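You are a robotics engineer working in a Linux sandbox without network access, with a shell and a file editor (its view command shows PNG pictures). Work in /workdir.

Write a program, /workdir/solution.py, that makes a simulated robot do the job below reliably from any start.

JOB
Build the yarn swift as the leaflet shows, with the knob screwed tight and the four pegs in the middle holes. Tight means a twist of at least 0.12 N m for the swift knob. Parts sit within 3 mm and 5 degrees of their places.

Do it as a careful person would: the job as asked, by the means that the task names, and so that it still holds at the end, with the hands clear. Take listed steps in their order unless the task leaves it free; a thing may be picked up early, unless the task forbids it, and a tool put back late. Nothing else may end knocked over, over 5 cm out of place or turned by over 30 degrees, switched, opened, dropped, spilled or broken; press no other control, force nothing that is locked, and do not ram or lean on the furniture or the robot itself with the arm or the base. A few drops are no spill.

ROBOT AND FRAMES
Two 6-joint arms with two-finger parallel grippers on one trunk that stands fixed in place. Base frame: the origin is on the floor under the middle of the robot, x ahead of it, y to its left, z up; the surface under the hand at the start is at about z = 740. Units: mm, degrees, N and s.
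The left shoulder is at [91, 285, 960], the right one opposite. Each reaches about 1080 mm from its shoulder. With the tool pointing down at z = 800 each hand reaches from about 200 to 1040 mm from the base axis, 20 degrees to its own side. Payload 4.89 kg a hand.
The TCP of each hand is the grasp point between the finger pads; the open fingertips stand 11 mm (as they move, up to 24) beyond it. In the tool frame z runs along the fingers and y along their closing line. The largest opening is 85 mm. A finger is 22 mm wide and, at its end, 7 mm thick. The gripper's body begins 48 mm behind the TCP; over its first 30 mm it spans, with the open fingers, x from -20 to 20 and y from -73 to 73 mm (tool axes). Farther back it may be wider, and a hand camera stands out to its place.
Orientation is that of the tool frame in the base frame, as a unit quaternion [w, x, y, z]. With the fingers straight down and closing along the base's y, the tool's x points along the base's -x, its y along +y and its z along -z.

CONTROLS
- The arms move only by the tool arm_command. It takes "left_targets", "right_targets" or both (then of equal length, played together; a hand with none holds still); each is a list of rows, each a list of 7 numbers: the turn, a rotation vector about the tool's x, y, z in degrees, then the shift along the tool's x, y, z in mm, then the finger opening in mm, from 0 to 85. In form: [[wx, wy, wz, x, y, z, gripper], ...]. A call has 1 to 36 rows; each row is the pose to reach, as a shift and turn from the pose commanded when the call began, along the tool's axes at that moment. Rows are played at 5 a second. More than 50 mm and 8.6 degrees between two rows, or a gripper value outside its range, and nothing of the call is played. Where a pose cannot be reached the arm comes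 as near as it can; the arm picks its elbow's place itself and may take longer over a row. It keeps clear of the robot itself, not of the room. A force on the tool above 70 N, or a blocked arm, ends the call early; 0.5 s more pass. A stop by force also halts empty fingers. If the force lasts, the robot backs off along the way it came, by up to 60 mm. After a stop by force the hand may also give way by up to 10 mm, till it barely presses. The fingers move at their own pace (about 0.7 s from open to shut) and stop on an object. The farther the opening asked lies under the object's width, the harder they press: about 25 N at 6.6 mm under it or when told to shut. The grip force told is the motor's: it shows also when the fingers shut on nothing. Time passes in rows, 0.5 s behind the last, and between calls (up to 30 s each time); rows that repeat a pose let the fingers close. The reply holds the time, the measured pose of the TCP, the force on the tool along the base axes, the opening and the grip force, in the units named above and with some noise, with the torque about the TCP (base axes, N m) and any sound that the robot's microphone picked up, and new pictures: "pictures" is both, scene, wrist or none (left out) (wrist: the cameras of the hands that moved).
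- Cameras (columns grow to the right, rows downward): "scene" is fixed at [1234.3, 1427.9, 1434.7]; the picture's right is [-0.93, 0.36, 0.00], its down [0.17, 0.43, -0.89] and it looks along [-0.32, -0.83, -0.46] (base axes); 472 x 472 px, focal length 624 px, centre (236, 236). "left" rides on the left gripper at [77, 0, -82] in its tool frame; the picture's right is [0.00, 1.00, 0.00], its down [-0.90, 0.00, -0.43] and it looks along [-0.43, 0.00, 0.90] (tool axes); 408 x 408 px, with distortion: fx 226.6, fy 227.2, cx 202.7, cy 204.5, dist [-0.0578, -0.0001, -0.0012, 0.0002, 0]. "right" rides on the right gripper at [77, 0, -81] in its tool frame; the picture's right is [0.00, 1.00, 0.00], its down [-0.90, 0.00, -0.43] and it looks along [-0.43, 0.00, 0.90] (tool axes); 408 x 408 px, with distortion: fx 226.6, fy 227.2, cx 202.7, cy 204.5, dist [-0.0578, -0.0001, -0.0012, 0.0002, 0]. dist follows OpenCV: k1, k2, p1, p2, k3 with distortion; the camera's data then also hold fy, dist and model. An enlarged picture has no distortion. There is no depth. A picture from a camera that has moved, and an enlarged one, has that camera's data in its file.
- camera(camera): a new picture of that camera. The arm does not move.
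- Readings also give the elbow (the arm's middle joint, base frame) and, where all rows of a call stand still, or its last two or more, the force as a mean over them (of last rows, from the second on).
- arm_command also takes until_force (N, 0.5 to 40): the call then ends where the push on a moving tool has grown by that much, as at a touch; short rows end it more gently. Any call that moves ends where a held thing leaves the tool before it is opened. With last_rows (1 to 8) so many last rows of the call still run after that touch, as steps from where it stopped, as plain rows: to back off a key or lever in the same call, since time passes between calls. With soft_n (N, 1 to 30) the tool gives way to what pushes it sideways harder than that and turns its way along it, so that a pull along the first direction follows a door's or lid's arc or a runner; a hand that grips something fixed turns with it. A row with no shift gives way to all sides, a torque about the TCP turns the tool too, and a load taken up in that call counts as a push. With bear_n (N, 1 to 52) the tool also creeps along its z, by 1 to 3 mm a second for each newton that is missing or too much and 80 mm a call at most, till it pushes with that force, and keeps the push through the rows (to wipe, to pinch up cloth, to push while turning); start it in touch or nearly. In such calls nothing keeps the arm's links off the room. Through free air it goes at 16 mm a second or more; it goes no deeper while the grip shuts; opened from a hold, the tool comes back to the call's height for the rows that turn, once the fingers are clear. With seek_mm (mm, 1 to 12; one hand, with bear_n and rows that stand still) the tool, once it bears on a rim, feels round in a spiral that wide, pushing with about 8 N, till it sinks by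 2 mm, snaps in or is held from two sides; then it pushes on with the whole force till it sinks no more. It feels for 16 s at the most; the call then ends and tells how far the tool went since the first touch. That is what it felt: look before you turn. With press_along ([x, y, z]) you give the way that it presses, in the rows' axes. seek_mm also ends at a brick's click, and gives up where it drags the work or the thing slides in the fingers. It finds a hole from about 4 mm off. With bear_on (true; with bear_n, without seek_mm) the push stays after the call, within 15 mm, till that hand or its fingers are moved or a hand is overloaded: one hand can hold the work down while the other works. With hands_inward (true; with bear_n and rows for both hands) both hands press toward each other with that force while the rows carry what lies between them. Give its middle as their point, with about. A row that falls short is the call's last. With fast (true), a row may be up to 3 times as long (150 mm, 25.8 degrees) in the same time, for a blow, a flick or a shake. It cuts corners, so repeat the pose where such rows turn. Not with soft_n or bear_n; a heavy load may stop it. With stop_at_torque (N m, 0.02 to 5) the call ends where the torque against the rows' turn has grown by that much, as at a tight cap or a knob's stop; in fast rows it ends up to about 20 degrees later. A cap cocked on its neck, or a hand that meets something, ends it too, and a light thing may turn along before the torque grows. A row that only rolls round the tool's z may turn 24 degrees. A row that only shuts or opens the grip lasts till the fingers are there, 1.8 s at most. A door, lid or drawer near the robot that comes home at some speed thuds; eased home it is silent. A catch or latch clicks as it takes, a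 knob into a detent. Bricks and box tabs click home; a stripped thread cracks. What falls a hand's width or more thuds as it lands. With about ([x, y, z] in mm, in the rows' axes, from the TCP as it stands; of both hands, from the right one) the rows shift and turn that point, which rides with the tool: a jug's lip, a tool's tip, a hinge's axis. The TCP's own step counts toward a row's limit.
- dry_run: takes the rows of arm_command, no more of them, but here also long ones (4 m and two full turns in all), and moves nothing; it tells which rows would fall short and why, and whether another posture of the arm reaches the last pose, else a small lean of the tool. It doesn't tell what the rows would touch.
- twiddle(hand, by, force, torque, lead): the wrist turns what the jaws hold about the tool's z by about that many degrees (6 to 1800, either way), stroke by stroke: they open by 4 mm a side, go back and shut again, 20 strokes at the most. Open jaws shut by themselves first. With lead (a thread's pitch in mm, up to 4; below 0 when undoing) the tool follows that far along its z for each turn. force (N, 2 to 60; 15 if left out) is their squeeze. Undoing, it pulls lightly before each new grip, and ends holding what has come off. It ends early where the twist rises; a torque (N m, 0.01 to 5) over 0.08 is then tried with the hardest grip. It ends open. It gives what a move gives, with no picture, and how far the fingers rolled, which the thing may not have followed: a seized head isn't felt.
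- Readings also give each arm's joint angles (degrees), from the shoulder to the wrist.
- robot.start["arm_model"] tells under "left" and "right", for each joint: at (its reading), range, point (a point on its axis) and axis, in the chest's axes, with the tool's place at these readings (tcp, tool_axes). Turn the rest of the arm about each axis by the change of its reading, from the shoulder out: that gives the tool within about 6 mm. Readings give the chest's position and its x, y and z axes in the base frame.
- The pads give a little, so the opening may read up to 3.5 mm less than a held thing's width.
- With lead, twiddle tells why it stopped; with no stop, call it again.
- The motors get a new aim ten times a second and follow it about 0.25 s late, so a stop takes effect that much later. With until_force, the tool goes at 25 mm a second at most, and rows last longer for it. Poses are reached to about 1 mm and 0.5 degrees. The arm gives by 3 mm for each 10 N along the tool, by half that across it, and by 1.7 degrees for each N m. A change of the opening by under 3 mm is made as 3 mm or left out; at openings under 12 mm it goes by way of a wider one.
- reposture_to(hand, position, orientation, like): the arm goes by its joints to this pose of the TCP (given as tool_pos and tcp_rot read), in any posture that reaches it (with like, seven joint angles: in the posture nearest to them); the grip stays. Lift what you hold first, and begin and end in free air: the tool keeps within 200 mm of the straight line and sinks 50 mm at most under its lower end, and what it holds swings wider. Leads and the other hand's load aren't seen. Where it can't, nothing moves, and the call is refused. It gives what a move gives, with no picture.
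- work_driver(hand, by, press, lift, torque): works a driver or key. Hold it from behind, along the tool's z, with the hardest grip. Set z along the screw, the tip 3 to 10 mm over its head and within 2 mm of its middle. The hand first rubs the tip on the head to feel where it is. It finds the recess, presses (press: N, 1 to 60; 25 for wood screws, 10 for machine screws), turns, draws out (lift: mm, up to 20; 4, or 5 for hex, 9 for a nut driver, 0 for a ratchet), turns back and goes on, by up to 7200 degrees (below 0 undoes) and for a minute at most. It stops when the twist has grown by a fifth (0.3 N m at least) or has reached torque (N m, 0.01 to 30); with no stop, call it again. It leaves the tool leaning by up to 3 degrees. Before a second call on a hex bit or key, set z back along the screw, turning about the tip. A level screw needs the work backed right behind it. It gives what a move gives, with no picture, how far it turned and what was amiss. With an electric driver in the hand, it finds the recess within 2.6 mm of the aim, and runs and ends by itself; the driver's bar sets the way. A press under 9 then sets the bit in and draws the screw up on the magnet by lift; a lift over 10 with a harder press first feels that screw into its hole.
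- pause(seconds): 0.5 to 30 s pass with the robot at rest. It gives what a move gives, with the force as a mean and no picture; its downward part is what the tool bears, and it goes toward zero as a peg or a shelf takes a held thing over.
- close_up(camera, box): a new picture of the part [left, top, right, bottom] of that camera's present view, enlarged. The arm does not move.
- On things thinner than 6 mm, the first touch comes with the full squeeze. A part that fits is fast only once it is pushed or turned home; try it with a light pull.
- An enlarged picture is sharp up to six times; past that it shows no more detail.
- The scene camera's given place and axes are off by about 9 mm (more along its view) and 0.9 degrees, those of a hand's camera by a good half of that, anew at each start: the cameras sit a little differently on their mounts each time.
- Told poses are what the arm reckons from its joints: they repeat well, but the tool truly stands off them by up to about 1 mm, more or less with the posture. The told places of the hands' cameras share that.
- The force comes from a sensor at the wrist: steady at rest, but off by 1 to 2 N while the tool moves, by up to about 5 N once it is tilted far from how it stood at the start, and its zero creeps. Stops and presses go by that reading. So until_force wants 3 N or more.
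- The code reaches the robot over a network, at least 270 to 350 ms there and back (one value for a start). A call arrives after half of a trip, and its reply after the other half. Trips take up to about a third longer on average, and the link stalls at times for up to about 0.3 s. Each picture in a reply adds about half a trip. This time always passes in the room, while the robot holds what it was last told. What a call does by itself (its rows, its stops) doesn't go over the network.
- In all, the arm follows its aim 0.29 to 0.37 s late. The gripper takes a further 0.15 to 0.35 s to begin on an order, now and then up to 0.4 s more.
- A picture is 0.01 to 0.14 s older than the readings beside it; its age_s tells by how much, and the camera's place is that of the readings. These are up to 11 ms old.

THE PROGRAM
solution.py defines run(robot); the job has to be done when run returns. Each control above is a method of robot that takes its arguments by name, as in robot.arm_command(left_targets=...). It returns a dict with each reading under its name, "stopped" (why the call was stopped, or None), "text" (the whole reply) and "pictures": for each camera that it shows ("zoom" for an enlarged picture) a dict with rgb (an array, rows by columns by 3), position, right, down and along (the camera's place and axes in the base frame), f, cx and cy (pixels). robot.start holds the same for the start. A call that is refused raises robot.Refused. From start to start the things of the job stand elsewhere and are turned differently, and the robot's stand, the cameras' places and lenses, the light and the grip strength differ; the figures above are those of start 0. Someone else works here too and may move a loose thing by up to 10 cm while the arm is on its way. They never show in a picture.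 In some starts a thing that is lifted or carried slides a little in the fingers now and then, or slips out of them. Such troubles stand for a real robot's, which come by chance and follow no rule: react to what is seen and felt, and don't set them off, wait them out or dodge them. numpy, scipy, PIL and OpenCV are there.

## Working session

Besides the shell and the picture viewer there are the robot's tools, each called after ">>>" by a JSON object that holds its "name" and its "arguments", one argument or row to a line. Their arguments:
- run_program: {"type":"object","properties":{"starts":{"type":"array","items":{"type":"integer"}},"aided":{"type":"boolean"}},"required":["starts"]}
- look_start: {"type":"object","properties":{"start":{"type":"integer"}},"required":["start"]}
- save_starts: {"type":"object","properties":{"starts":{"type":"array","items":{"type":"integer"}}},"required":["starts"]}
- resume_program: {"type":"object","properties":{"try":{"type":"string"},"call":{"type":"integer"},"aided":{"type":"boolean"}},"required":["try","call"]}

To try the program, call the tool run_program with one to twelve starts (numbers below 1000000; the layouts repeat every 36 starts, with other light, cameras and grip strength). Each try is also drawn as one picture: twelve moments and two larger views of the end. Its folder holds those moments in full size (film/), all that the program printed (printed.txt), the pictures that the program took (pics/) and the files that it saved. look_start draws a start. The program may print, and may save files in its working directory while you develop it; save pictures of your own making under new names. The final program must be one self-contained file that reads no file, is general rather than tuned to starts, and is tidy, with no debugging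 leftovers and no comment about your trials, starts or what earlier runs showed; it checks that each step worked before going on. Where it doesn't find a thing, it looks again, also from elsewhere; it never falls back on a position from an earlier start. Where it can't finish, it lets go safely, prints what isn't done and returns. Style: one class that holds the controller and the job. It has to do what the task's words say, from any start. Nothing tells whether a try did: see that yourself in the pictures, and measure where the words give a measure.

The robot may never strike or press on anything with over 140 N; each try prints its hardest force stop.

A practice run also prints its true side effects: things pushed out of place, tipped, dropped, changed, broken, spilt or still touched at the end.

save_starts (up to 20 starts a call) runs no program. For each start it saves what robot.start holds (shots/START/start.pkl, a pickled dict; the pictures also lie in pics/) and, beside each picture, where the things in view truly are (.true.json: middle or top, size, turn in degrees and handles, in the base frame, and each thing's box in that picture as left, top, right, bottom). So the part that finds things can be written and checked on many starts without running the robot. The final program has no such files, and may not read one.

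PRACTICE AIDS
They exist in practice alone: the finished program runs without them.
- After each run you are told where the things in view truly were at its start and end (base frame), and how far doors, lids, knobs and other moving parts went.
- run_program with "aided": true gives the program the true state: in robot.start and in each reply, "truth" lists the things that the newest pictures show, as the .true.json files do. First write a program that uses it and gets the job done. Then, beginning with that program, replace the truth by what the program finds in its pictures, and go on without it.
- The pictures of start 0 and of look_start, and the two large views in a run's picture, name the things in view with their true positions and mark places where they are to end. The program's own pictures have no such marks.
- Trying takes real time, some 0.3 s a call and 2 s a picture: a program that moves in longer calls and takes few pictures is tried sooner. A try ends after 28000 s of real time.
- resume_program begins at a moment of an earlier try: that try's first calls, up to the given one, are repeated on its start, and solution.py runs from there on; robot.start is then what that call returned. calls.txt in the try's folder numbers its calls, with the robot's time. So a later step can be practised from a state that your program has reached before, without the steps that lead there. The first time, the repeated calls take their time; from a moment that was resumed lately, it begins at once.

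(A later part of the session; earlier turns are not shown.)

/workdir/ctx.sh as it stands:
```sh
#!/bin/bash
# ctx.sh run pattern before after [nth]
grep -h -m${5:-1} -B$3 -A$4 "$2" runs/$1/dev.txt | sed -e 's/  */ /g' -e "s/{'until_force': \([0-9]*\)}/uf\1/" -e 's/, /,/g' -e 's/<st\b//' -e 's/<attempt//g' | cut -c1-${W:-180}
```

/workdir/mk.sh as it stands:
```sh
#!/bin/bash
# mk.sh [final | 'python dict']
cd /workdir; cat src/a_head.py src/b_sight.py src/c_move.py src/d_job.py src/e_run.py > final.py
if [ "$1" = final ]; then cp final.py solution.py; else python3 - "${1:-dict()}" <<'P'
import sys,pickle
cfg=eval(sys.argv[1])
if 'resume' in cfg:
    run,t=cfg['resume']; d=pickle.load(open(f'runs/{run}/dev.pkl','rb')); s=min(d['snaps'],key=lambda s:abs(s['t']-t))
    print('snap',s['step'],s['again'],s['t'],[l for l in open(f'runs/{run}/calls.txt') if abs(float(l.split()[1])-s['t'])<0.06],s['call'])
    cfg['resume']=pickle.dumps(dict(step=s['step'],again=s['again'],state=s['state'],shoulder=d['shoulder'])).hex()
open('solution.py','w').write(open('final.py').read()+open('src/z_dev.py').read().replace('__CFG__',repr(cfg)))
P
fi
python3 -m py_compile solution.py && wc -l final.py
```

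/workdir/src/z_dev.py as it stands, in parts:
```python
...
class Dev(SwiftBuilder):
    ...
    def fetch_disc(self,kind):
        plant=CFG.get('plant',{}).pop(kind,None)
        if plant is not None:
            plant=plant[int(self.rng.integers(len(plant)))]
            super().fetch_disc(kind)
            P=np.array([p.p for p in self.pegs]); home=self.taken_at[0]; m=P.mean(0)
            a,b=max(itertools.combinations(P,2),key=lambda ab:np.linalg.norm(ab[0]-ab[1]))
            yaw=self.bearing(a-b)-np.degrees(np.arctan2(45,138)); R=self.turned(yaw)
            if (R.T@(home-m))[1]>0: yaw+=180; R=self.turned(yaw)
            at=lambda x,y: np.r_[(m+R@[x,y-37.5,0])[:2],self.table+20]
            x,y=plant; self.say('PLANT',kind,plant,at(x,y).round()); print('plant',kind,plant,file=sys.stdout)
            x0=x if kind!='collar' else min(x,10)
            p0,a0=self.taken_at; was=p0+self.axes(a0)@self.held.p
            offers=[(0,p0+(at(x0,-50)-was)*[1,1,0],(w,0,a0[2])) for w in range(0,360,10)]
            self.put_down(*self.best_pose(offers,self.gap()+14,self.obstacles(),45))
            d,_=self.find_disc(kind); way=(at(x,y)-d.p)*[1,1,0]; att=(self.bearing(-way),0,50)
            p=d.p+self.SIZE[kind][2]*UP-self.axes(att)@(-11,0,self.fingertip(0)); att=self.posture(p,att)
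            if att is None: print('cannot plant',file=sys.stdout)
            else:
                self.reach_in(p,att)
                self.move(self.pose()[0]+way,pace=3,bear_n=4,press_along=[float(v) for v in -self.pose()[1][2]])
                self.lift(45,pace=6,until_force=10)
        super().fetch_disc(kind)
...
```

>>> {"name": "run_program", "arguments": {
  "starts": [147,148,149,150,151,152]
}}

```text
start 147: the program ran to its end; ended at 683 s after 312 calls; force stops 0; side effects: none; picture: runs/059_start147/film.png
truly, at the start (base frame, mm): swift base middle [840.0, 234.0, 780.0], turned -113.0 degrees; nylon bush middle [623.0, 170.0, 767.0], turned -148.0 degrees; swift arm middle [1113.0, 487.0, 758.0], turned -53.0 degrees; swift arm middle [1059.0, 446.0, 758.0], turned -53.0 degrees; brass collar middle [567.0, 135.0, 764.0], turned -148.0 degrees; swift peg middle [666.0, 115.0, 810.0], turned -148.0 degrees; swift peg middle [651.0, 52.0, 810.0], turned -148.0 degrees; swift peg middle [588.0, 65.0, 810.0], turned -148.0 degrees; swift peg middle [573.0, 3.0, 810.0], turned -148.0 degrees; swift knob middle [516.0, 103.0, 771.0], turned -148.0 degrees; swift peg board middle [599.0, 90.0, 750.0], turned -148.0 degrees
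truly, at the end (base frame, mm): swift base middle [840.0, 234.0, 780.0], turned -113.0 degrees; nylon bush middle [840.0, 234.0, 779.0], turned -104.0 degrees; swift arm middle [840.0, 234.0, 795.0], turned -70.0 degrees; swift arm middle [840.0, 234.0, 795.0], turned 20.0 degrees; brass collar middle [840.0, 234.0, 808.0], turned 176.0 degrees; swift peg middle [668.0, 112.0, 810.0], turned -148.0 degrees; swift peg middle [652.0, 50.0, 810.0], turned -148.0 degrees; swift peg middle [590.0, 64.0, 810.0], turned -148.0 degrees; swift peg middle [574.0, 1.0, 810.0], turned -148.0 degrees; swift knob middle [518.0, 102.0, 771.0], turned -148.0 degrees; swift peg board middle [601.0, 89.0, 750.0], turned -148.0 degrees
plant bush (-23, 15)
bush on the spindle: the hand does not get where it should
lower arm on the spindle: the lower arm has left the fingers
plant collar (-18, 20)
The swift is built.

start 148: the program ran to its end; ended at 656 s after 315 calls; force stops 0; side effects: none; picture: runs/059_start148/film.png
truly, at the start (base frame, mm): swift base middle [833.0, 256.0, 780.0], turned -124.0 degrees; nylon bush middle [581.0, 199.0, 767.0], turned -145.0 degrees; swift arm middle [1109.0, 540.0, 758.0], turned -36.0 degrees; swift arm middle [1069.0, 485.0, 758.0], turned -36.0 degrees; brass collar middle [527.0, 161.0, 764.0], turned -145.0 degrees; swift peg middle [627.0, 146.0, 810.0], turned -145.0 degrees; swift peg middle [616.0, 82.0, 810.0], turned -145.0 degrees; swift peg middle [552.0, 92.0, 810.0], turned -145.0 degrees; swift peg middle [541.0, 29.0, 810.0], turned -145.0 degrees; swift knob middle [478.0, 126.0, 771.0], turned -145.0 degrees; swift peg board middle [562.0, 118.0, 750.0], turned -145.0 degrees
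truly, at the end (base frame, mm): swift base middle [831.0, 254.0, 780.0], turned -125.0 degrees; nylon bush middle [831.0, 254.0, 779.0], turned 143.0 degrees; swift arm middle [831.0, 254.0, 795.0], turned -36.0 degrees; swift arm middle [831.0, 254.0, 795.0], turned -126.0 degrees; brass collar middle [831.0, 254.0, 808.0], turned -162.0 degrees; swift peg middle [631.0, 141.0, 810.0], turned -146.0 degrees; swift peg middle [618.0, 78.0, 810.0], turned -146.0 degrees; swift peg middle [554.0, 89.0, 810.0], turned -146.0 degrees; swift peg middle [541.0, 26.0, 810.0], turned -146.0 degrees; swift knob middle [481.0, 125.0, 771.0], turned -146.0 degrees; swift peg board middle [565.0, 115.0, 750.0], turned -146.0 degrees
plant bush (-23, 15)
bush on the spindle: the hand does not get where it should
bush on the spindle: the bush is no longer where it was
plant collar (-28, 22)
The swift is built.

start 149: the program ran to its end; ended at 592 s after 278 calls; force stops 0; side effects: none; picture: runs/059_start149/film.png
truly, at the start (base frame, mm): swift base middle [909.0, 347.0, 780.0], turned -142.0 degrees; nylon bush middle [613.0, 223.0, 767.0], turned -137.0 degrees; swift arm middle [1095.0, 545.0, 758.0], turned -43.0 degrees; swift arm middle [1049.0, 495.0, 758.0], turned -43.0 degrees; brass collar middle [565.0, 178.0, 764.0], turned -137.0 degrees; swift peg middle [666.0, 177.0, 810.0], turned -137.0 degrees; swift peg middle [663.0, 113.0, 810.0], turned -137.0 degrees; swift peg middle [599.0, 114.0, 810.0], turned -137.0 degrees; swift peg middle [596.0, 50.0, 810.0], turned -137.0 degrees; swift knob middle [521.0, 137.0, 771.0], turned -137.0 degrees; swift peg board middle [605.0, 141.0, 750.0], turned -137.0 degrees
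truly, at the end (base frame, mm): swift base middle [909.0, 347.0, 780.0], turned -142.0 degrees; nylon bush middle [909.0, 347.0, 779.0], turned -88.0 degrees; swift arm middle [909.0, 347.0, 795.0], turned -23.0 degrees; swift arm middle [909.0, 347.0, 795.0], turned 67.0 degrees; brass collar middle [908.0, 347.0, 808.0], turned -87.0 degrees; swift peg middle [669.0, 174.0, 810.0], turned -138.0 degrees; swift peg middle [666.0, 109.0, 810.0], turned -138.0 degrees; swift peg middle [601.0, 111.0, 810.0], turned -138.0 degrees; swift peg middle [598.0, 47.0, 810.0], turned -138.0 degrees; swift knob middle [524.0, 135.0, 771.0], turned -138.0 degrees; swift peg board middle [608.0, 138.0, 750.0], turned -138.0 degrees
plant bush (-23, 15)
bush on the spindle: the hand does not get where it should
plant collar (-18, 20)
The swift is built.

start 150: the program ran to its end; ended at 622 s after 283 calls; force stops 0; side effects: none; picture: runs/059_start150/film.png
truly, at the start (base frame, mm): swift base middle [899.0, 272.0, 780.0], turned -104.0 degrees; nylon bush middle [557.0, 155.0, 767.0], turned -131.0 degrees; swift arm middle [1074.0, 489.0, 758.0], turned -54.0 degrees; swift arm middle [1018.0, 449.0, 758.0], turned -54.0 degrees; brass collar middle [514.0, 106.0, 764.0], turned -131.0 degrees; swift peg middle [615.0, 115.0, 810.0], turned -131.0 degrees; swift peg middle [618.0, 50.0, 810.0], turned -131.0 degrees; swift peg middle [554.0, 45.0, 810.0], turned -131.0 degrees; swift peg middle [557.0, -19.0, 810.0], turned -131.0 degrees; swift knob middle [474.0, 61.0, 771.0], turned -131.0 degrees; swift peg board middle [558.0, 73.0, 750.0], turned -131.0 degrees
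truly, at the end (base frame, mm): swift base middle [920.0, 307.0, 780.0], turned -101.0 degrees; swift arm middle [920.0, 307.0, 795.0], turned 75.0 degrees; swift arm middle [921.0, 307.0, 795.0], turned -15.0 degrees; brass collar middle [920.0, 307.0, 808.0], turned 161.0 degrees; swift peg middle [619.0, 110.0, 810.0], turned -132.0 degrees; swift peg middle [622.0, 46.0, 810.0], turned -132.0 degrees; swift peg middle [558.0, 42.0, 810.0], turned -132.0 degrees; swift peg middle [560.0, -22.0, 810.0], turned -132.0 degrees; swift knob middle [478.0, 59.0, 771.0], turned -132.0 degrees; swift peg board middle [562.0, 69.0, 750.0], turned -132.0 degrees
plant bush (-22, 20)
bush on the spindle: the hand does not get where it should
plant collar (-18, 20)
The swift is built.

start 151: the program ran to its end; ended at 450 s after 224 calls; force stops 0; side effects: none; picture: runs/059_start151/film.png
truly, at the start (base frame, mm): swift base middle [830.0, 288.0, 780.0], turned -133.0 degrees; nylon bush middle [653.0, 166.0, 767.0], turned -168.0 degrees; swift arm middle [1059.0, 493.0, 758.0], turned -54.0 degrees; swift arm middle [1004.0, 453.0, 758.0], turned -54.0 degrees; brass collar middle [589.0, 152.0, 764.0], turned -168.0 degrees; swift peg middle [675.0, 99.0, 810.0], turned -168.0 degrees; swift peg middle [639.0, 45.0, 810.0], turned -168.0 degrees; swift peg middle [585.0, 80.0, 810.0], turned -168.0 degrees; swift peg middle [549.0, 27.0, 810.0], turned -168.0 degrees; swift knob middle [530.0, 140.0, 771.0], turned -168.0 degrees; swift peg board middle [604.0, 99.0, 750.0], turned -168.0 degrees
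truly, at the end (base frame, mm): swift base middle [830.0, 288.0, 780.0], turned -133.0 degrees; nylon bush middle [830.0, 288.0, 779.0], turned 69.0 degrees; swift arm middle [830.0, 288.0, 795.0], turned -15.0 degrees; swift arm middle [830.0, 288.0, 795.0], turned -104.0 degrees; brass collar middle [830.0, 288.0, 808.0], turned -162.0 degrees; swift peg middle [675.0, 99.0, 810.0], turned -168.0 degrees; swift peg middle [639.0, 45.0, 810.0], turned -168.0 degrees; swift peg middle [585.0, 80.0, 810.0], turned -168.0 degrees; swift peg middle [549.0, 27.0, 810.0], turned -168.0 degrees; swift knob middle [530.0, 140.0, 771.0], turned -168.0 degrees; swift peg board middle [604.0, 99.0, 750.0], turned -168.0 degrees
plant bush (-22, 20)
plant collar (0, -5)
The swift is built.

start 152: the program ran to its end; ended at 522 s after 249 calls; force stops 0; side effects: none; picture: runs/059_start152/film.png
truly, at the start (base frame, mm): swift base middle [821.0, 339.0, 780.0], turned -116.0 degrees; nylon bush middle [539.0, 280.0, 767.0], turned -146.0 degrees; swift arm middle [1055.0, 600.0, 758.0], turned -57.0 degrees; swift arm middle [998.0, 564.0, 758.0], turned -57.0 degrees; brass collar middle [485.0, 243.0, 764.0], turned -146.0 degrees; swift peg middle [584.0, 226.0, 810.0], turned -146.0 degrees; swift peg middle [571.0, 163.0, 810.0], turned -146.0 degrees; swift peg middle [508.0, 174.0, 810.0], turned -146.0 degrees; swift peg middle [495.0, 111.0, 810.0], turned -146.0 degrees; swift knob middle [435.0, 210.0, 771.0], turned -146.0 degrees; swift peg board middle [519.0, 200.0, 750.0], turned -146.0 degrees
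truly, at the end (base frame, mm): swift base middle [821.0, 339.0, 780.0], turned -116.0 degrees; nylon bush middle [821.0, 338.0, 779.0], turned -95.0 degrees; swift arm middle [822.0, 338.0, 795.0], turned -59.0 degrees; swift arm middle [822.0, 339.0, 795.0], turned 31.0 degrees; brass collar middle [822.0, 339.0, 808.0], turned 163.0 degrees; swift peg middle [585.0, 225.0, 810.0], turned -146.0 degrees; swift peg middle [572.0, 162.0, 810.0], turned -146.0 degrees; swift peg middle [508.0, 174.0, 810.0], turned -146.0 degrees; swift peg middle [495.0, 111.0, 810.0], turned -146.0 degrees; swift knob middle [435.0, 209.0, 771.0], turned -146.0 degrees; swift peg board middle [519.0, 199.0, 750.0], turned -146.0 degrees
plant bush (-26, 10)
bush on the spindle: the hand does not get where it should
plant collar (-25, 12)
The swift is built.
```

```bash
cd /workdir; W=150 ./ctx.sh 059_start150 'PLANT bush' 0 62 | grep -v "travel<look\|set_fingers<look\|put_down\|fit#.*take_disc\|check_spindle"; echo; W=150 ./ctx.sh 059_start150 'PLANT collar' 0 40 | grep -v "travel<look\|set_fingers<look\|put_down\|fit#.*take_disc\|check_spindle"
```

```text
 140.0 PLANT bush (-22,20) [586. 76. 760.]
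 166.0 fit#189 find_disc [(26,'bush')] m0.57 n1 [534.3 126.7 775.3] d [-1. 0.8 4.1] [0. 0. 0.]
 174.2 fit#226 measure_fallen [(26,'fallen bush'),(28,'fallen bush')] m0.78 n2 [534.7 122.7 764.3] d [-0.6 0.3 -1.3] [-0.4 -0.5 0. ]
 178.3 cmd set_fingers<reach_in<fetch_disc [550.4,134.9,923.0] [111. -0. 25.] g 0.0 F [-1.4,0.2,-1.2] 
 181.4 cmd travel<reach_in<fetch_disc [526.5,130.1,847.4] [138. 0. 50.] g 0.0 F [-1.8,1.1,-2.0] 
 184.8 cmd reach_in<fetch_disc<fit_disc [526.5,130.0,803.9] [138. 0. 50.] g 0.0 F [-1.7,0.8,-1.8] uf4 TOUCH 
 186.5 cmd reach_in<fetch_disc<fit_disc [526.3,130.1,805.8] [138. 0. 50.] g 0.0 F [-1.4,1.5,-2.8] 
 191.7 cmd fetch_disc<fit_disc<build [569.5,91.2,793.8] [138. 0. 50.] g 0.0 F [-4.7,3.7,4.1] {'bear_n': 4} 
 193.9 cmd fetch_disc<fit_disc<build [578.0,83.1,789.0] [138. 0. 50.] g 0.0 F [-1.3,1.6,-1.7] {'bear_n': 4} 
 193.9 !!!!! RuntimeError('the hand does not get where it should')
 196.2 cmd set_fingers<draw_back<build [578.0,83.1,789.0] [138. 0. 50.] g 30.0 F [-1.6,1.7,-2.2] 
 201.4 cmd draw_back<build<run [577.7,82.9,868.1] [138. 0. 50.] g 30.0 F [-1.5,1.8,-2.4] uf10 
 203.1 cmd draw_back<build<run [577.8,82.8,870.3] [138. 0. 50.] g 30.0 F [-1.5,0.9,-3.2] uf10 
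 210.6 site_cost 0.0 [920. 307. 740.]
 213.7 cmd travel<go_over_spindle<fit_disc [920.1,307.1,880.0] [135. -0. -0.] g 85.3 F [0.5,0.3,0.5] 
 215.8 cmd set_fingers<height_on_spindle<fit_disc [920.1,307.1,880.1] [135. -0. -0.] g 60.3 F [0.3,0.2,0.5] 
 215.8 fit#230 height_on_spindle [(32,'bush')] m0.19 n0 [920.4 306.9 757.6] d [ 0.2 0.2 -14.7] [0. 0. 0.]
 223.4 fit#248 find_disc [(34,'bush')] m0.99 n1 [564.3 96.6 760.6] d [ 1.6 -2.2 -6. ] [0. 0. 0.]
 227.8 cmd set_fingers<take_disc<fetch_disc [488.9,214.0,963.4] [117. -0. 25.] g 56.4 F [-0.6,-0.4,-0.9] 
 230.1 cmd travel<take_disc<fetch_disc [560.6,98.4,921.6] [140. 0. 15.] g 56.4 F [0.0,1.2,-0.4] 
 235.5 cmd travel<take_disc<fetch_disc [561.6,99.2,831.7] [140. 0. 15.] g 56.4 F [-0.7,1.2,0.0] uf12 
 238.4 cmd settle<take<take [562.4,98.9,831.6] [140. 0. 15.] g 56.4 F [-0.4,1.1,0.0] 
 242.1 cmd take<take<take_disc [563.1,98.8,786.1] [140. -0. 15.] g 56.4 F [-0.5,0.7,-0.2] uf5 
 244.3 cmd set_fingers<take<take [563.2,98.8,786.2] [140. -0. 15.] g 39.2 F [-0.4,1.0,0.0] 
 246.1 cmd take_disc<fetch_disc<fetch_disc [562.2,98.9,821.2] [140. -0. 15.] g 39.2 F [-0.5,0.1,-1.2] load [565. 96.7 795.2] 
 248.3 cmd travel<line_up<fit_disc [562.3,99.1,941.5] [140. -0. 15.] g 39.2 F [-0.2,0.5,-0.7] load [565.1 96.9 915.5] 
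 252.3 cmd travel<line_up<fit_disc [901.2,325.5,867.2] [135. 0. 15.] g 39.2 F [-0.8,0.5,0.2] load [903.6 323. 841.2] 
 252.3 fit#252 check_load [(38,'bush')] m0.87 n1 [903.7 322.9 841. ] d [ 0.1 -0. -0.3] [0. 0. 0.]
 255.5 cmd line_up<fit_disc<build [917.5,308.5,861.9] [135. -0. 15.] g 39.2 F [0.0,2.1,-0.5] load [920.2 305.9 835.7] 
 257.2 cmd settle<line_up<fit_disc [917.9,309.6,849.2] [135. 0. 15.] g 39.2 F [0.0,0.3,0.5] load [920.4 307. 823. ] 
 259.8 cmd slide_on<fit_disc<build [918.3,309.5,837.6] [135. 0. 14.] g 39.2 F [-0.4,1.7,-0.7] uf4 TOUCH load [920.8 306.9 811.4] 
 261.5 cmd slide_on<fit_disc<build [918.3,309.6,837.8] [135. 0. 15.] g 38.8 F [-0.4,1.1,-1.1] uf8 TOUCH load [920.8 307. 811.6] 
 269.7 pause [918.1,309.2,797.9] 38.8 None []
 269.7 cmd slide_on<fit_disc<build [918.1,309.2,797.9] [135. 0. 15.] g 38.8 F [0.4,1.3,0.2] {'bear_n': 6,'seek_mm': 3} load [920.6 306.6 771.7] 
 271.8 cmd set_fingers<release<slide_on [918.1,309.2,797.9] [135. 0. 15.] g 54.0 F [0.5,1.0,0.2] 
 274.0 cmd release<slide_on<fit_disc [918.4,309.1,842.6] [135. 0. 15.] g 54.0 F [0.7,1.2,-1.2] 
 276.1 cmd set_fingers<height_on_spindle<fit_disc [918.4,309.1,842.5] [135. 0. 15.] g 60.1 F [0.5,1.0,-1.0] 
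 276.1 fit#257 height_on_spindle [(42,'bush')] m0.79 n1 [920.8 306.7 771.8] d [ 0.5 -0.1 -0.4] [0. 0. 0.]

 506.5 PLANT collar (-18,20) [584. 73. 760.]
 528.3 fit#321 find_disc [(68,'collar')] m0.96 n1 [532.2 119.4 757.9] d [-0.2 0.5 2.8] [0. 0. 0.]
 533.3 cmd set_fingers<reach_in<fetch_disc [487.9,209.6,964.4] [116. 0. 25.] g 0.0 F [-0.6,0.9,-1.7] 
 536.1 cmd travel<reach_in<fetch_disc [522.9,127.5,837.9] [138. -0. 50.] g 0.0 F [-1.8,1.4,-3.0] 
 539.6 cmd reach_in<fetch_disc<fit_disc [524.2,127.4,793.1] [138. 0. 50.] g 0.0 F [-1.4,1.4,-2.7] uf4 
 544.8 cmd fetch_disc<fit_disc<build [568.6,88.4,792.1] [138. 0. 50.] g 0.0 F [-3.7,3.4,4.3] {'bear_n': 4} 
 547.1 cmd fetch_disc<fit_disc<build [575.3,81.7,792.1] [138. 0. 50.] g 0.0 F [-4.5,4.6,3.8] {'bear_n': 4} 
 550.5 cmd fetch_disc<fit_disc<build [576.5,81.2,834.2] [138. 0. 50.] g 0.0 F [-1.9,1.3,-3.1] uf10 
 557.5 fit#335 find_disc [(70,'collar')] m0.94 n1 [581. 76.4 759.8] d [-0.4 0.7 1.7] [0. 0. 0.]
 562.2 cmd set_fingers<take_disc<fetch_disc [486.6,210.8,963.1] [117. -0. 25.] g 41.6 F [-0.8,0.0,-1.6] 
 567.0 cmd travel<take_disc<fetch_disc [580.5,76.4,920.5] [10. -0. 0.] g 41.6 F [-0.1,0.6,0.1] 
 572.2 cmd travel<take_disc<fetch_disc [580.9,76.9,831.1] [10. 0. -0.] g 41.6 F [1.0,1.1,-0.3] uf12 
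 575.2 cmd settle<take<take [581.7,76.7,830.9] [10. 0. -0.] g 41.6 F [0.5,1.4,1.1] 
 576.8 cmd settle<take<take [581.4,75.9,831.3] [10. -0. 0.] g 41.6 F [0.6,0.8,-0.2] 
 580.5 cmd take<take<take_disc [581.5,75.9,785.1] [10. -0. -0.] g 41.6 F [0.2,0.6,0.1] uf5 
 582.7 cmd set_fingers<take<take [581.6,75.9,785.1] [10. -0. -0.] g 26.0 F [0.4,0.6,0.1] 
 584.6 cmd take_disc<fetch_disc<fetch_disc [582.1,75.6,820.1] [10. -0. -0.] g 26.0 F [0.4,0.3,-0.5] load [582. 75.6 795.2] 
 586.7 cmd travel<line_up<fit_disc [581.6,75.8,940.2] [10. -0. -0.] g 26.0 F [-0.2,0.5,-1.4] load [581.5 75.8 915.3] 
 591.0 cmd travel<line_up<fit_disc [944.3,300.9,873.8] [-15. -0. -0.] g 26.0 F [-0.2,0.4,0.2] load [944.2 300.9 848.9] 
 591.0 fit#339 check_load [(74,'collar')] m0.82 n1 [946. 300.5 847. ] d [-1.8 -0.1 -2. ] [0. 0. 0.]
 591.0 fit#340 fit_built_arms [(73,'arm')] m1.00 n4 [920.7 307.9 785.5] d [ 0.3 -0.3 -0.8] [ 0. 0. -0.]
 591.0 fit#341 fit_built_arms [(73,'arm')] m1.00 n3 [920.1 307.7 785.9] d [ 0.2 0.1 -0.4] [ 0. 0. -0.]
 594.4 cmd line_up<fit_disc<build [919.0,307.9,861.4] [-15. -0. -0.] g 26.0 F [0.3,1.2,-0.6] load [920.7 307.5 834.6] 
 596.0 cmd settle<line_up<fit_disc [918.9,307.9,850.6] [-15. -0. -0.] g 26.0 F [0.3,0.2,0.4] load [920.6 307.5 823.8] 
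 597.6 cmd settle<line_up<fit_disc [918.9,307.9,850.6] [-15. -0. -0.] g 26.0 F [0.3,0.1,0.5] load [920.6 307.5 823.8] 
```

```bash
cd /workdir; for r in runs/05[69]_*; do echo $r $(grep -c "cmd slide<" $r/dev.txt); done; for r in $(grep -l "cmd slide<" runs/059_*/dev.txt | cut -d/ -f2 | head -3); do W=150 ./ctx.sh $r 'cmd slide<' 9 12 | grep -v "travel<look\|set_fingers<look\|put_down\|fit#.*take_disc\|check_spindle"; echo; done
```

```text
runs/056_start127 0
runs/056_start147 2
runs/056_start149 0
runs/059_start147 2
runs/059_start148 2
runs/059_start149 2
runs/059_start150 0
runs/059_start151 0
runs/059_start152 0
 588.3 fit#390 find_disc [(78,'collar')] m0.90 n1 [622.6 90.2 760.2] d [-0.8 1.3 3.1] [0. 0. 0.]
 596.0 cmd set_fingers<reach_in<slide [571.3,193.0,1032.5] [116. 0. 25.] g 0.0 F [2.5,0.2,-0.7] 
 601.1 cmd travel<reach_in<slide [592.5,150.5,943.4] [118. -0. 36.] g 0.0 F [2.9,1.3,-0.2] uf12 
 606.3 cmd travel<reach_in<slide [614.1,107.7,852.8] [120. 0. 48.] g 0.0 F [3.6,1.7,-0.5] uf12 
 608.5 cmd travel<reach_in<slide [617.6,100.6,837.8] [120. -0. 50.] g 0.0 F [3.6,2.1,-1.2] uf12 
 611.9 cmd reach_in<slide<nudge [617.5,100.7,793.0] [120. -0. 50.] g 0.0 F [4.6,1.4,-0.1] uf4 
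 616.9 cmd slide<nudge<take_disc [592.3,142.9,792.5] [120. -0. 50.] g 0.0 F [5.2,-0.6,3.9] {'bear_n': 4} 
 620.2 cmd slide<nudge<take_disc [592.3,143.4,835.7] [120. -0. 50.] g 0.0 F [4.8,1.0,-1.2] uf10 
 625.2 fit#405 find_disc [(81,'collar')] m1.00 n1 [599.3 131. 756.7] d [ 0.2 -0. -0.5] [0. 0. 0.]
 629.7 cmd set_fingers<take_disc<fetch_disc [577.0,180.5,963.8] [117. 0. 25.] g 42.0 F [2.4,0.1,-1.1] 
 634.9 cmd travel<take_disc<fetch_disc [594.0,142.5,884.1] [-25. 0. 6.] g 42.0 F [0.2,0.1,0.8] 
 637.3 cmd travel<take_disc<fetch_disc [599.4,131.1,859.8] [-70. 0. -0.] g 42.0 F [0.4,-0.4,0.3] 
 640.1 cmd travel<take_disc<fetch_disc [599.6,130.8,830.2] [-70. 0. -0.] g 42.0 F [0.6,-1.0,1.1] uf12 
 642.9 cmd settle<take<take [598.7,132.2,830.4] [-70. -0. -0.] g 42.0 F [0.6,-0.8,0.3] 

 570.3 fit#392 find_disc [(79,'collar')] m0.89 n1 [591.8 121.8 758.8] d [-0.6 1.1 2.7] [0. 0. 0.]
 577.7 cmd set_fingers<reach_in<slide [537.0,223.1,1032.8] [119. 0. 25.] g 0.0 F [-0.5,0.6,-0.4] 
 582.8 cmd travel<reach_in<slide [559.0,181.3,944.1] [124. 0. 36.] g 0.0 F [-0.1,1.5,0.1] uf12 
 587.9 cmd travel<reach_in<slide [582.0,138.2,852.4] [129. -0. 48.] g 0.0 F [-0.7,1.8,-0.2] uf12 
 590.0 cmd travel<reach_in<slide [585.5,130.9,837.8] [130. -0. 50.] g 0.0 F [-0.8,1.2,0.0] uf12 
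 593.5 cmd reach_in<slide<nudge [584.4,131.2,792.2] [130. -0. 50.] g 0.0 F [-0.5,1.3,0.3] uf4 
 598.4 cmd slide<nudge<take_disc [552.6,169.9,792.2] [130. 0. 50.] g 0.0 F [0.1,0.1,2.9] {'bear_n': 4} 
 601.6 cmd slide<nudge<take_disc [552.1,169.8,835.9] [130. 0. 50.] g 0.0 F [-0.6,1.3,-0.6] uf10 
 606.4 fit#406 find_disc [(82,'collar')] m1.00 n1 [561.2 158.5 756.4] d [0.1 0.1 0.7] [0. 0. 0.]
 610.6 cmd set_fingers<take_disc<fetch_disc [543.3,210.2,963.1] [119. -0. 25.] g 42.4 F [-0.2,0.6,-0.2] 
 614.8 cmd travel<take_disc<fetch_disc [561.6,158.9,859.8] [30. -0. 0.] g 42.4 F [-0.1,0.7,0.3] 
 617.5 cmd travel<take_disc<fetch_disc [560.5,158.8,830.8] [30. -0. 0.] g 42.4 F [0.0,0.2,0.7] uf12 
 620.0 cmd settle<take<take [561.5,158.2,830.8] [30. 0. 0.] g 42.4 F [-0.3,0.4,0.8] 
 621.5 cmd settle<take<take [559.7,158.2,830.7] [30. 0. -0.] g 42.4 F [-0.2,0.1,0.6] 

 499.7 fit#328 find_disc [(66,'collar')] m0.93 n1 [625.6 144. 760.4] d [0.2 0.1 0.2] [0. 0. 0.]
 507.7 cmd set_fingers<reach_in<slide [565.1,242.6,1034.3] [122. -0. 25.] g 0.0 F [0.3,1.1,-0.2] 
 509.9 cmd travel<reach_in<slide [617.9,152.5,868.6] [130. 0. 50.] g 0.0 F [1.9,1.5,-0.4] 
 512.7 cmd travel<reach_in<slide [618.7,152.8,839.8] [130. 0. 50.] g 0.0 F [1.4,1.2,-0.4] uf12 
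 516.3 cmd reach_in<slide<nudge [618.5,152.8,793.5] [130. -0. 50.] g 0.0 F [1.2,1.1,0.1] uf4 
 521.2 cmd slide<nudge<take_disc [586.1,191.2,792.7] [130. -0. 51.] g 0.0 F [3.4,-1.3,4.4] {'bear_n': 4} 
 524.6 cmd slide<nudge<take_disc [586.4,191.1,835.5] [130. -0. 50.] g 0.0 F [1.6,1.2,-0.7] uf10 
 529.6 fit#343 find_disc [(69,'collar')] m1.00 n1 [596.9 176. 758.8] d [ 0.1 -0.1 -0.4] [0. 0. 0.]
 534.4 cmd set_fingers<take_disc<fetch_disc [573.3,230.7,964.9] [121. 0. 25.] g 42.4 F [0.6,0.2,-0.8] 
 539.6 cmd travel<take_disc<fetch_disc [594.5,181.9,899.7] [-13. 0. 3.] g 42.4 F [0.0,-0.2,0.6] 
 541.2 cmd travel<take_disc<fetch_disc [596.9,176.5,891.2] [-30. 0. -0.] g 42.4 F [0.3,-0.4,0.5] 
 545.2 cmd travel<take_disc<fetch_disc [597.2,176.1,831.6] [-30. -0. 0.] g 42.4 F [0.3,-0.3,0.4] uf12 
 548.0 cmd settle<take<take [597.1,176.0,831.7] [-30. 0. 0.] g 42.4 F [0.6,0.0,0.6] 
```

```bash
cd /workdir; sed -i "s/x0=x if kind!='collar' else min(x,10)/x0=-48 if kind=='bush' else min(x,10)/" src/z_dev.py; ./mk.sh "dict(plant={'bush':[(-23,17),(-26,14),(-22,22)]}, last=1, seed=1)"
```

```text
2192 final.py
```

>>> {"name": "run_program", "arguments": {
  "starts": [153,154,155]
}}

```text
start 153: the program ran to its end; ended at 200 s after 92 calls; force stops 0; side effects: none; picture: runs/060_start153/film.png
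truly, at the start (base frame, mm): swift base middle [814.0, 444.0, 780.0], turned -143.0 degrees; nylon bush middle [513.0, 290.0, 767.0], turned -139.0 degrees; swift arm middle [1019.0, 611.0, 758.0], turned -59.0 degrees; swift arm middle [961.0, 575.0, 758.0], turned -59.0 degrees; brass collar middle [463.0, 248.0, 764.0], turned -139.0 degrees; swift peg middle [564.0, 242.0, 810.0], turned -139.0 degrees; swift peg middle [558.0, 178.0, 810.0], turned -139.0 degrees; swift peg middle [494.0, 182.0, 810.0], turned -139.0 degrees; swift peg middle [489.0, 118.0, 810.0], turned -139.0 degrees; swift knob middle [418.0, 209.0, 771.0], turned -139.0 degrees; swift peg board middle [502.0, 208.0, 750.0], turned -139.0 degrees
truly, at the end (base frame, mm): swift base middle [814.0, 444.0, 780.0], turned -143.0 degrees; nylon bush middle [814.0, 444.0, 779.0], turned -134.0 degrees; swift arm middle [1019.0, 611.0, 758.0], turned -59.0 degrees; swift arm middle [961.0, 575.0, 758.0], turned -59.0 degrees; brass collar middle [463.0, 247.0, 764.0], turned -140.0 degrees; swift peg middle [564.0, 241.0, 810.0], turned -140.0 degrees; swift peg middle [559.0, 177.0, 810.0], turned -140.0 degrees; swift peg middle [494.0, 182.0, 810.0], turned -140.0 degrees; swift peg middle [489.0, 118.0, 810.0], turned -140.0 degrees; swift knob middle [418.0, 208.0, 771.0], turned -140.0 degrees; swift peg board middle [502.0, 208.0, 750.0], turned -140.0 degrees
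plant bush (-26, 14)
The swift is built.

start 154: the program ran to its end; ended at 194 s after 92 calls; force stops 0; side effects: none; picture: runs/060_start154/film.png
truly, at the start (base frame, mm): swift base middle [809.0, 308.0, 780.0], turned -120.0 degrees; nylon bush middle [552.0, 204.0, 767.0], turned -155.0 degrees; swift arm middle [1062.0, 546.0, 758.0], turned -64.0 degrees; swift arm middle [1001.0, 516.0, 758.0], turned -64.0 degrees; brass collar middle [492.0, 176.0, 764.0], turned -155.0 degrees; swift peg middle [588.0, 143.0, 810.0], turned -155.0 degrees; swift peg middle [565.0, 83.0, 810.0], turned -155.0 degrees; swift peg middle [504.0, 104.0, 810.0], turned -155.0 degrees; swift peg middle [482.0, 44.0, 810.0], turned -155.0 degrees; swift knob middle [438.0, 150.0, 771.0], turned -155.0 degrees; swift peg board middle [519.0, 128.0, 750.0], turned -155.0 degrees
truly, at the end (base frame, mm): swift base middle [809.0, 308.0, 780.0], turned -120.0 degrees; nylon bush middle [809.0, 308.0, 779.0], turned 127.0 degrees; swift arm middle [1062.0, 546.0, 758.0], turned -64.0 degrees; swift arm middle [1001.0, 516.0, 758.0], turned -64.0 degrees; brass collar middle [492.0, 175.0, 764.0], turned -155.0 degrees; swift peg middle [588.0, 143.0, 810.0], turned -155.0 degrees; swift peg middle [565.0, 83.0, 810.0], turned -155.0 degrees; swift peg middle [505.0, 104.0, 810.0], turned -155.0 degrees; swift peg middle [482.0, 44.0, 810.0], turned -155.0 degrees; swift knob middle [438.0, 150.0, 771.0], turned -155.0 degrees; swift peg board middle [519.0, 127.0, 750.0], turned -155.0 degrees
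plant bush (-23, 17)
The swift is built.

start 155: the program ran to its end; ended at 268 s after 114 calls; force stops 0; side effects: none; picture: runs/060_start155/film.png
truly, at the start (base frame, mm): swift base middle [867.0, 250.0, 780.0], turned -139.0 degrees; nylon bush middle [588.0, 166.0, 767.0], turned -142.0 degrees; swift arm middle [1114.0, 498.0, 758.0], turned -51.0 degrees; swift arm middle [1061.0, 455.0, 758.0], turned -51.0 degrees; brass collar middle [536.0, 126.0, 764.0], turned -142.0 degrees; swift peg middle [636.0, 116.0, 810.0], turned -142.0 degrees; swift peg middle [628.0, 52.0, 810.0], turned -142.0 degrees; swift peg middle [564.0, 59.0, 810.0], turned -142.0 degrees; swift peg middle [555.0, -5.0, 810.0], turned -142.0 degrees; swift knob middle [488.0, 89.0, 771.0], turned -142.0 degrees; swift peg board middle [573.0, 85.0, 750.0], turned -142.0 degrees
truly, at the end (base frame, mm): swift base middle [867.0, 250.0, 780.0], turned -139.0 degrees; nylon bush middle [867.0, 250.0, 779.0], turned 122.0 degrees; swift arm middle [1114.0, 498.0, 758.0], turned -51.0 degrees; swift arm middle [1061.0, 455.0, 758.0], turned -51.0 degrees; brass collar middle [536.0, 125.0, 764.0], turned -142.0 degrees; swift peg middle [637.0, 114.0, 810.0], turned -142.0 degrees; swift peg middle [628.0, 51.0, 810.0], turned -142.0 degrees; swift peg middle [564.0, 58.0, 810.0], turned -142.0 degrees; swift peg middle [555.0, -6.0, 810.0], turned -142.0 degrees; swift knob middle [489.0, 88.0, 771.0], turned -142.0 degrees; swift peg board middle [573.0, 84.0, 750.0], turned -142.0 degrees
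plant bush (-23, 17)
The swift is built.
```

```bash
cd /workdir; grep -c "cmd slide<" runs/060_*/dev.txt; ./mk.sh; cp -r src src_v7
```

```text
runs/060_start153/dev.txt:0
runs/060_start154/dev.txt:0
runs/060_start155/dev.txt:2
2192 final.py
```

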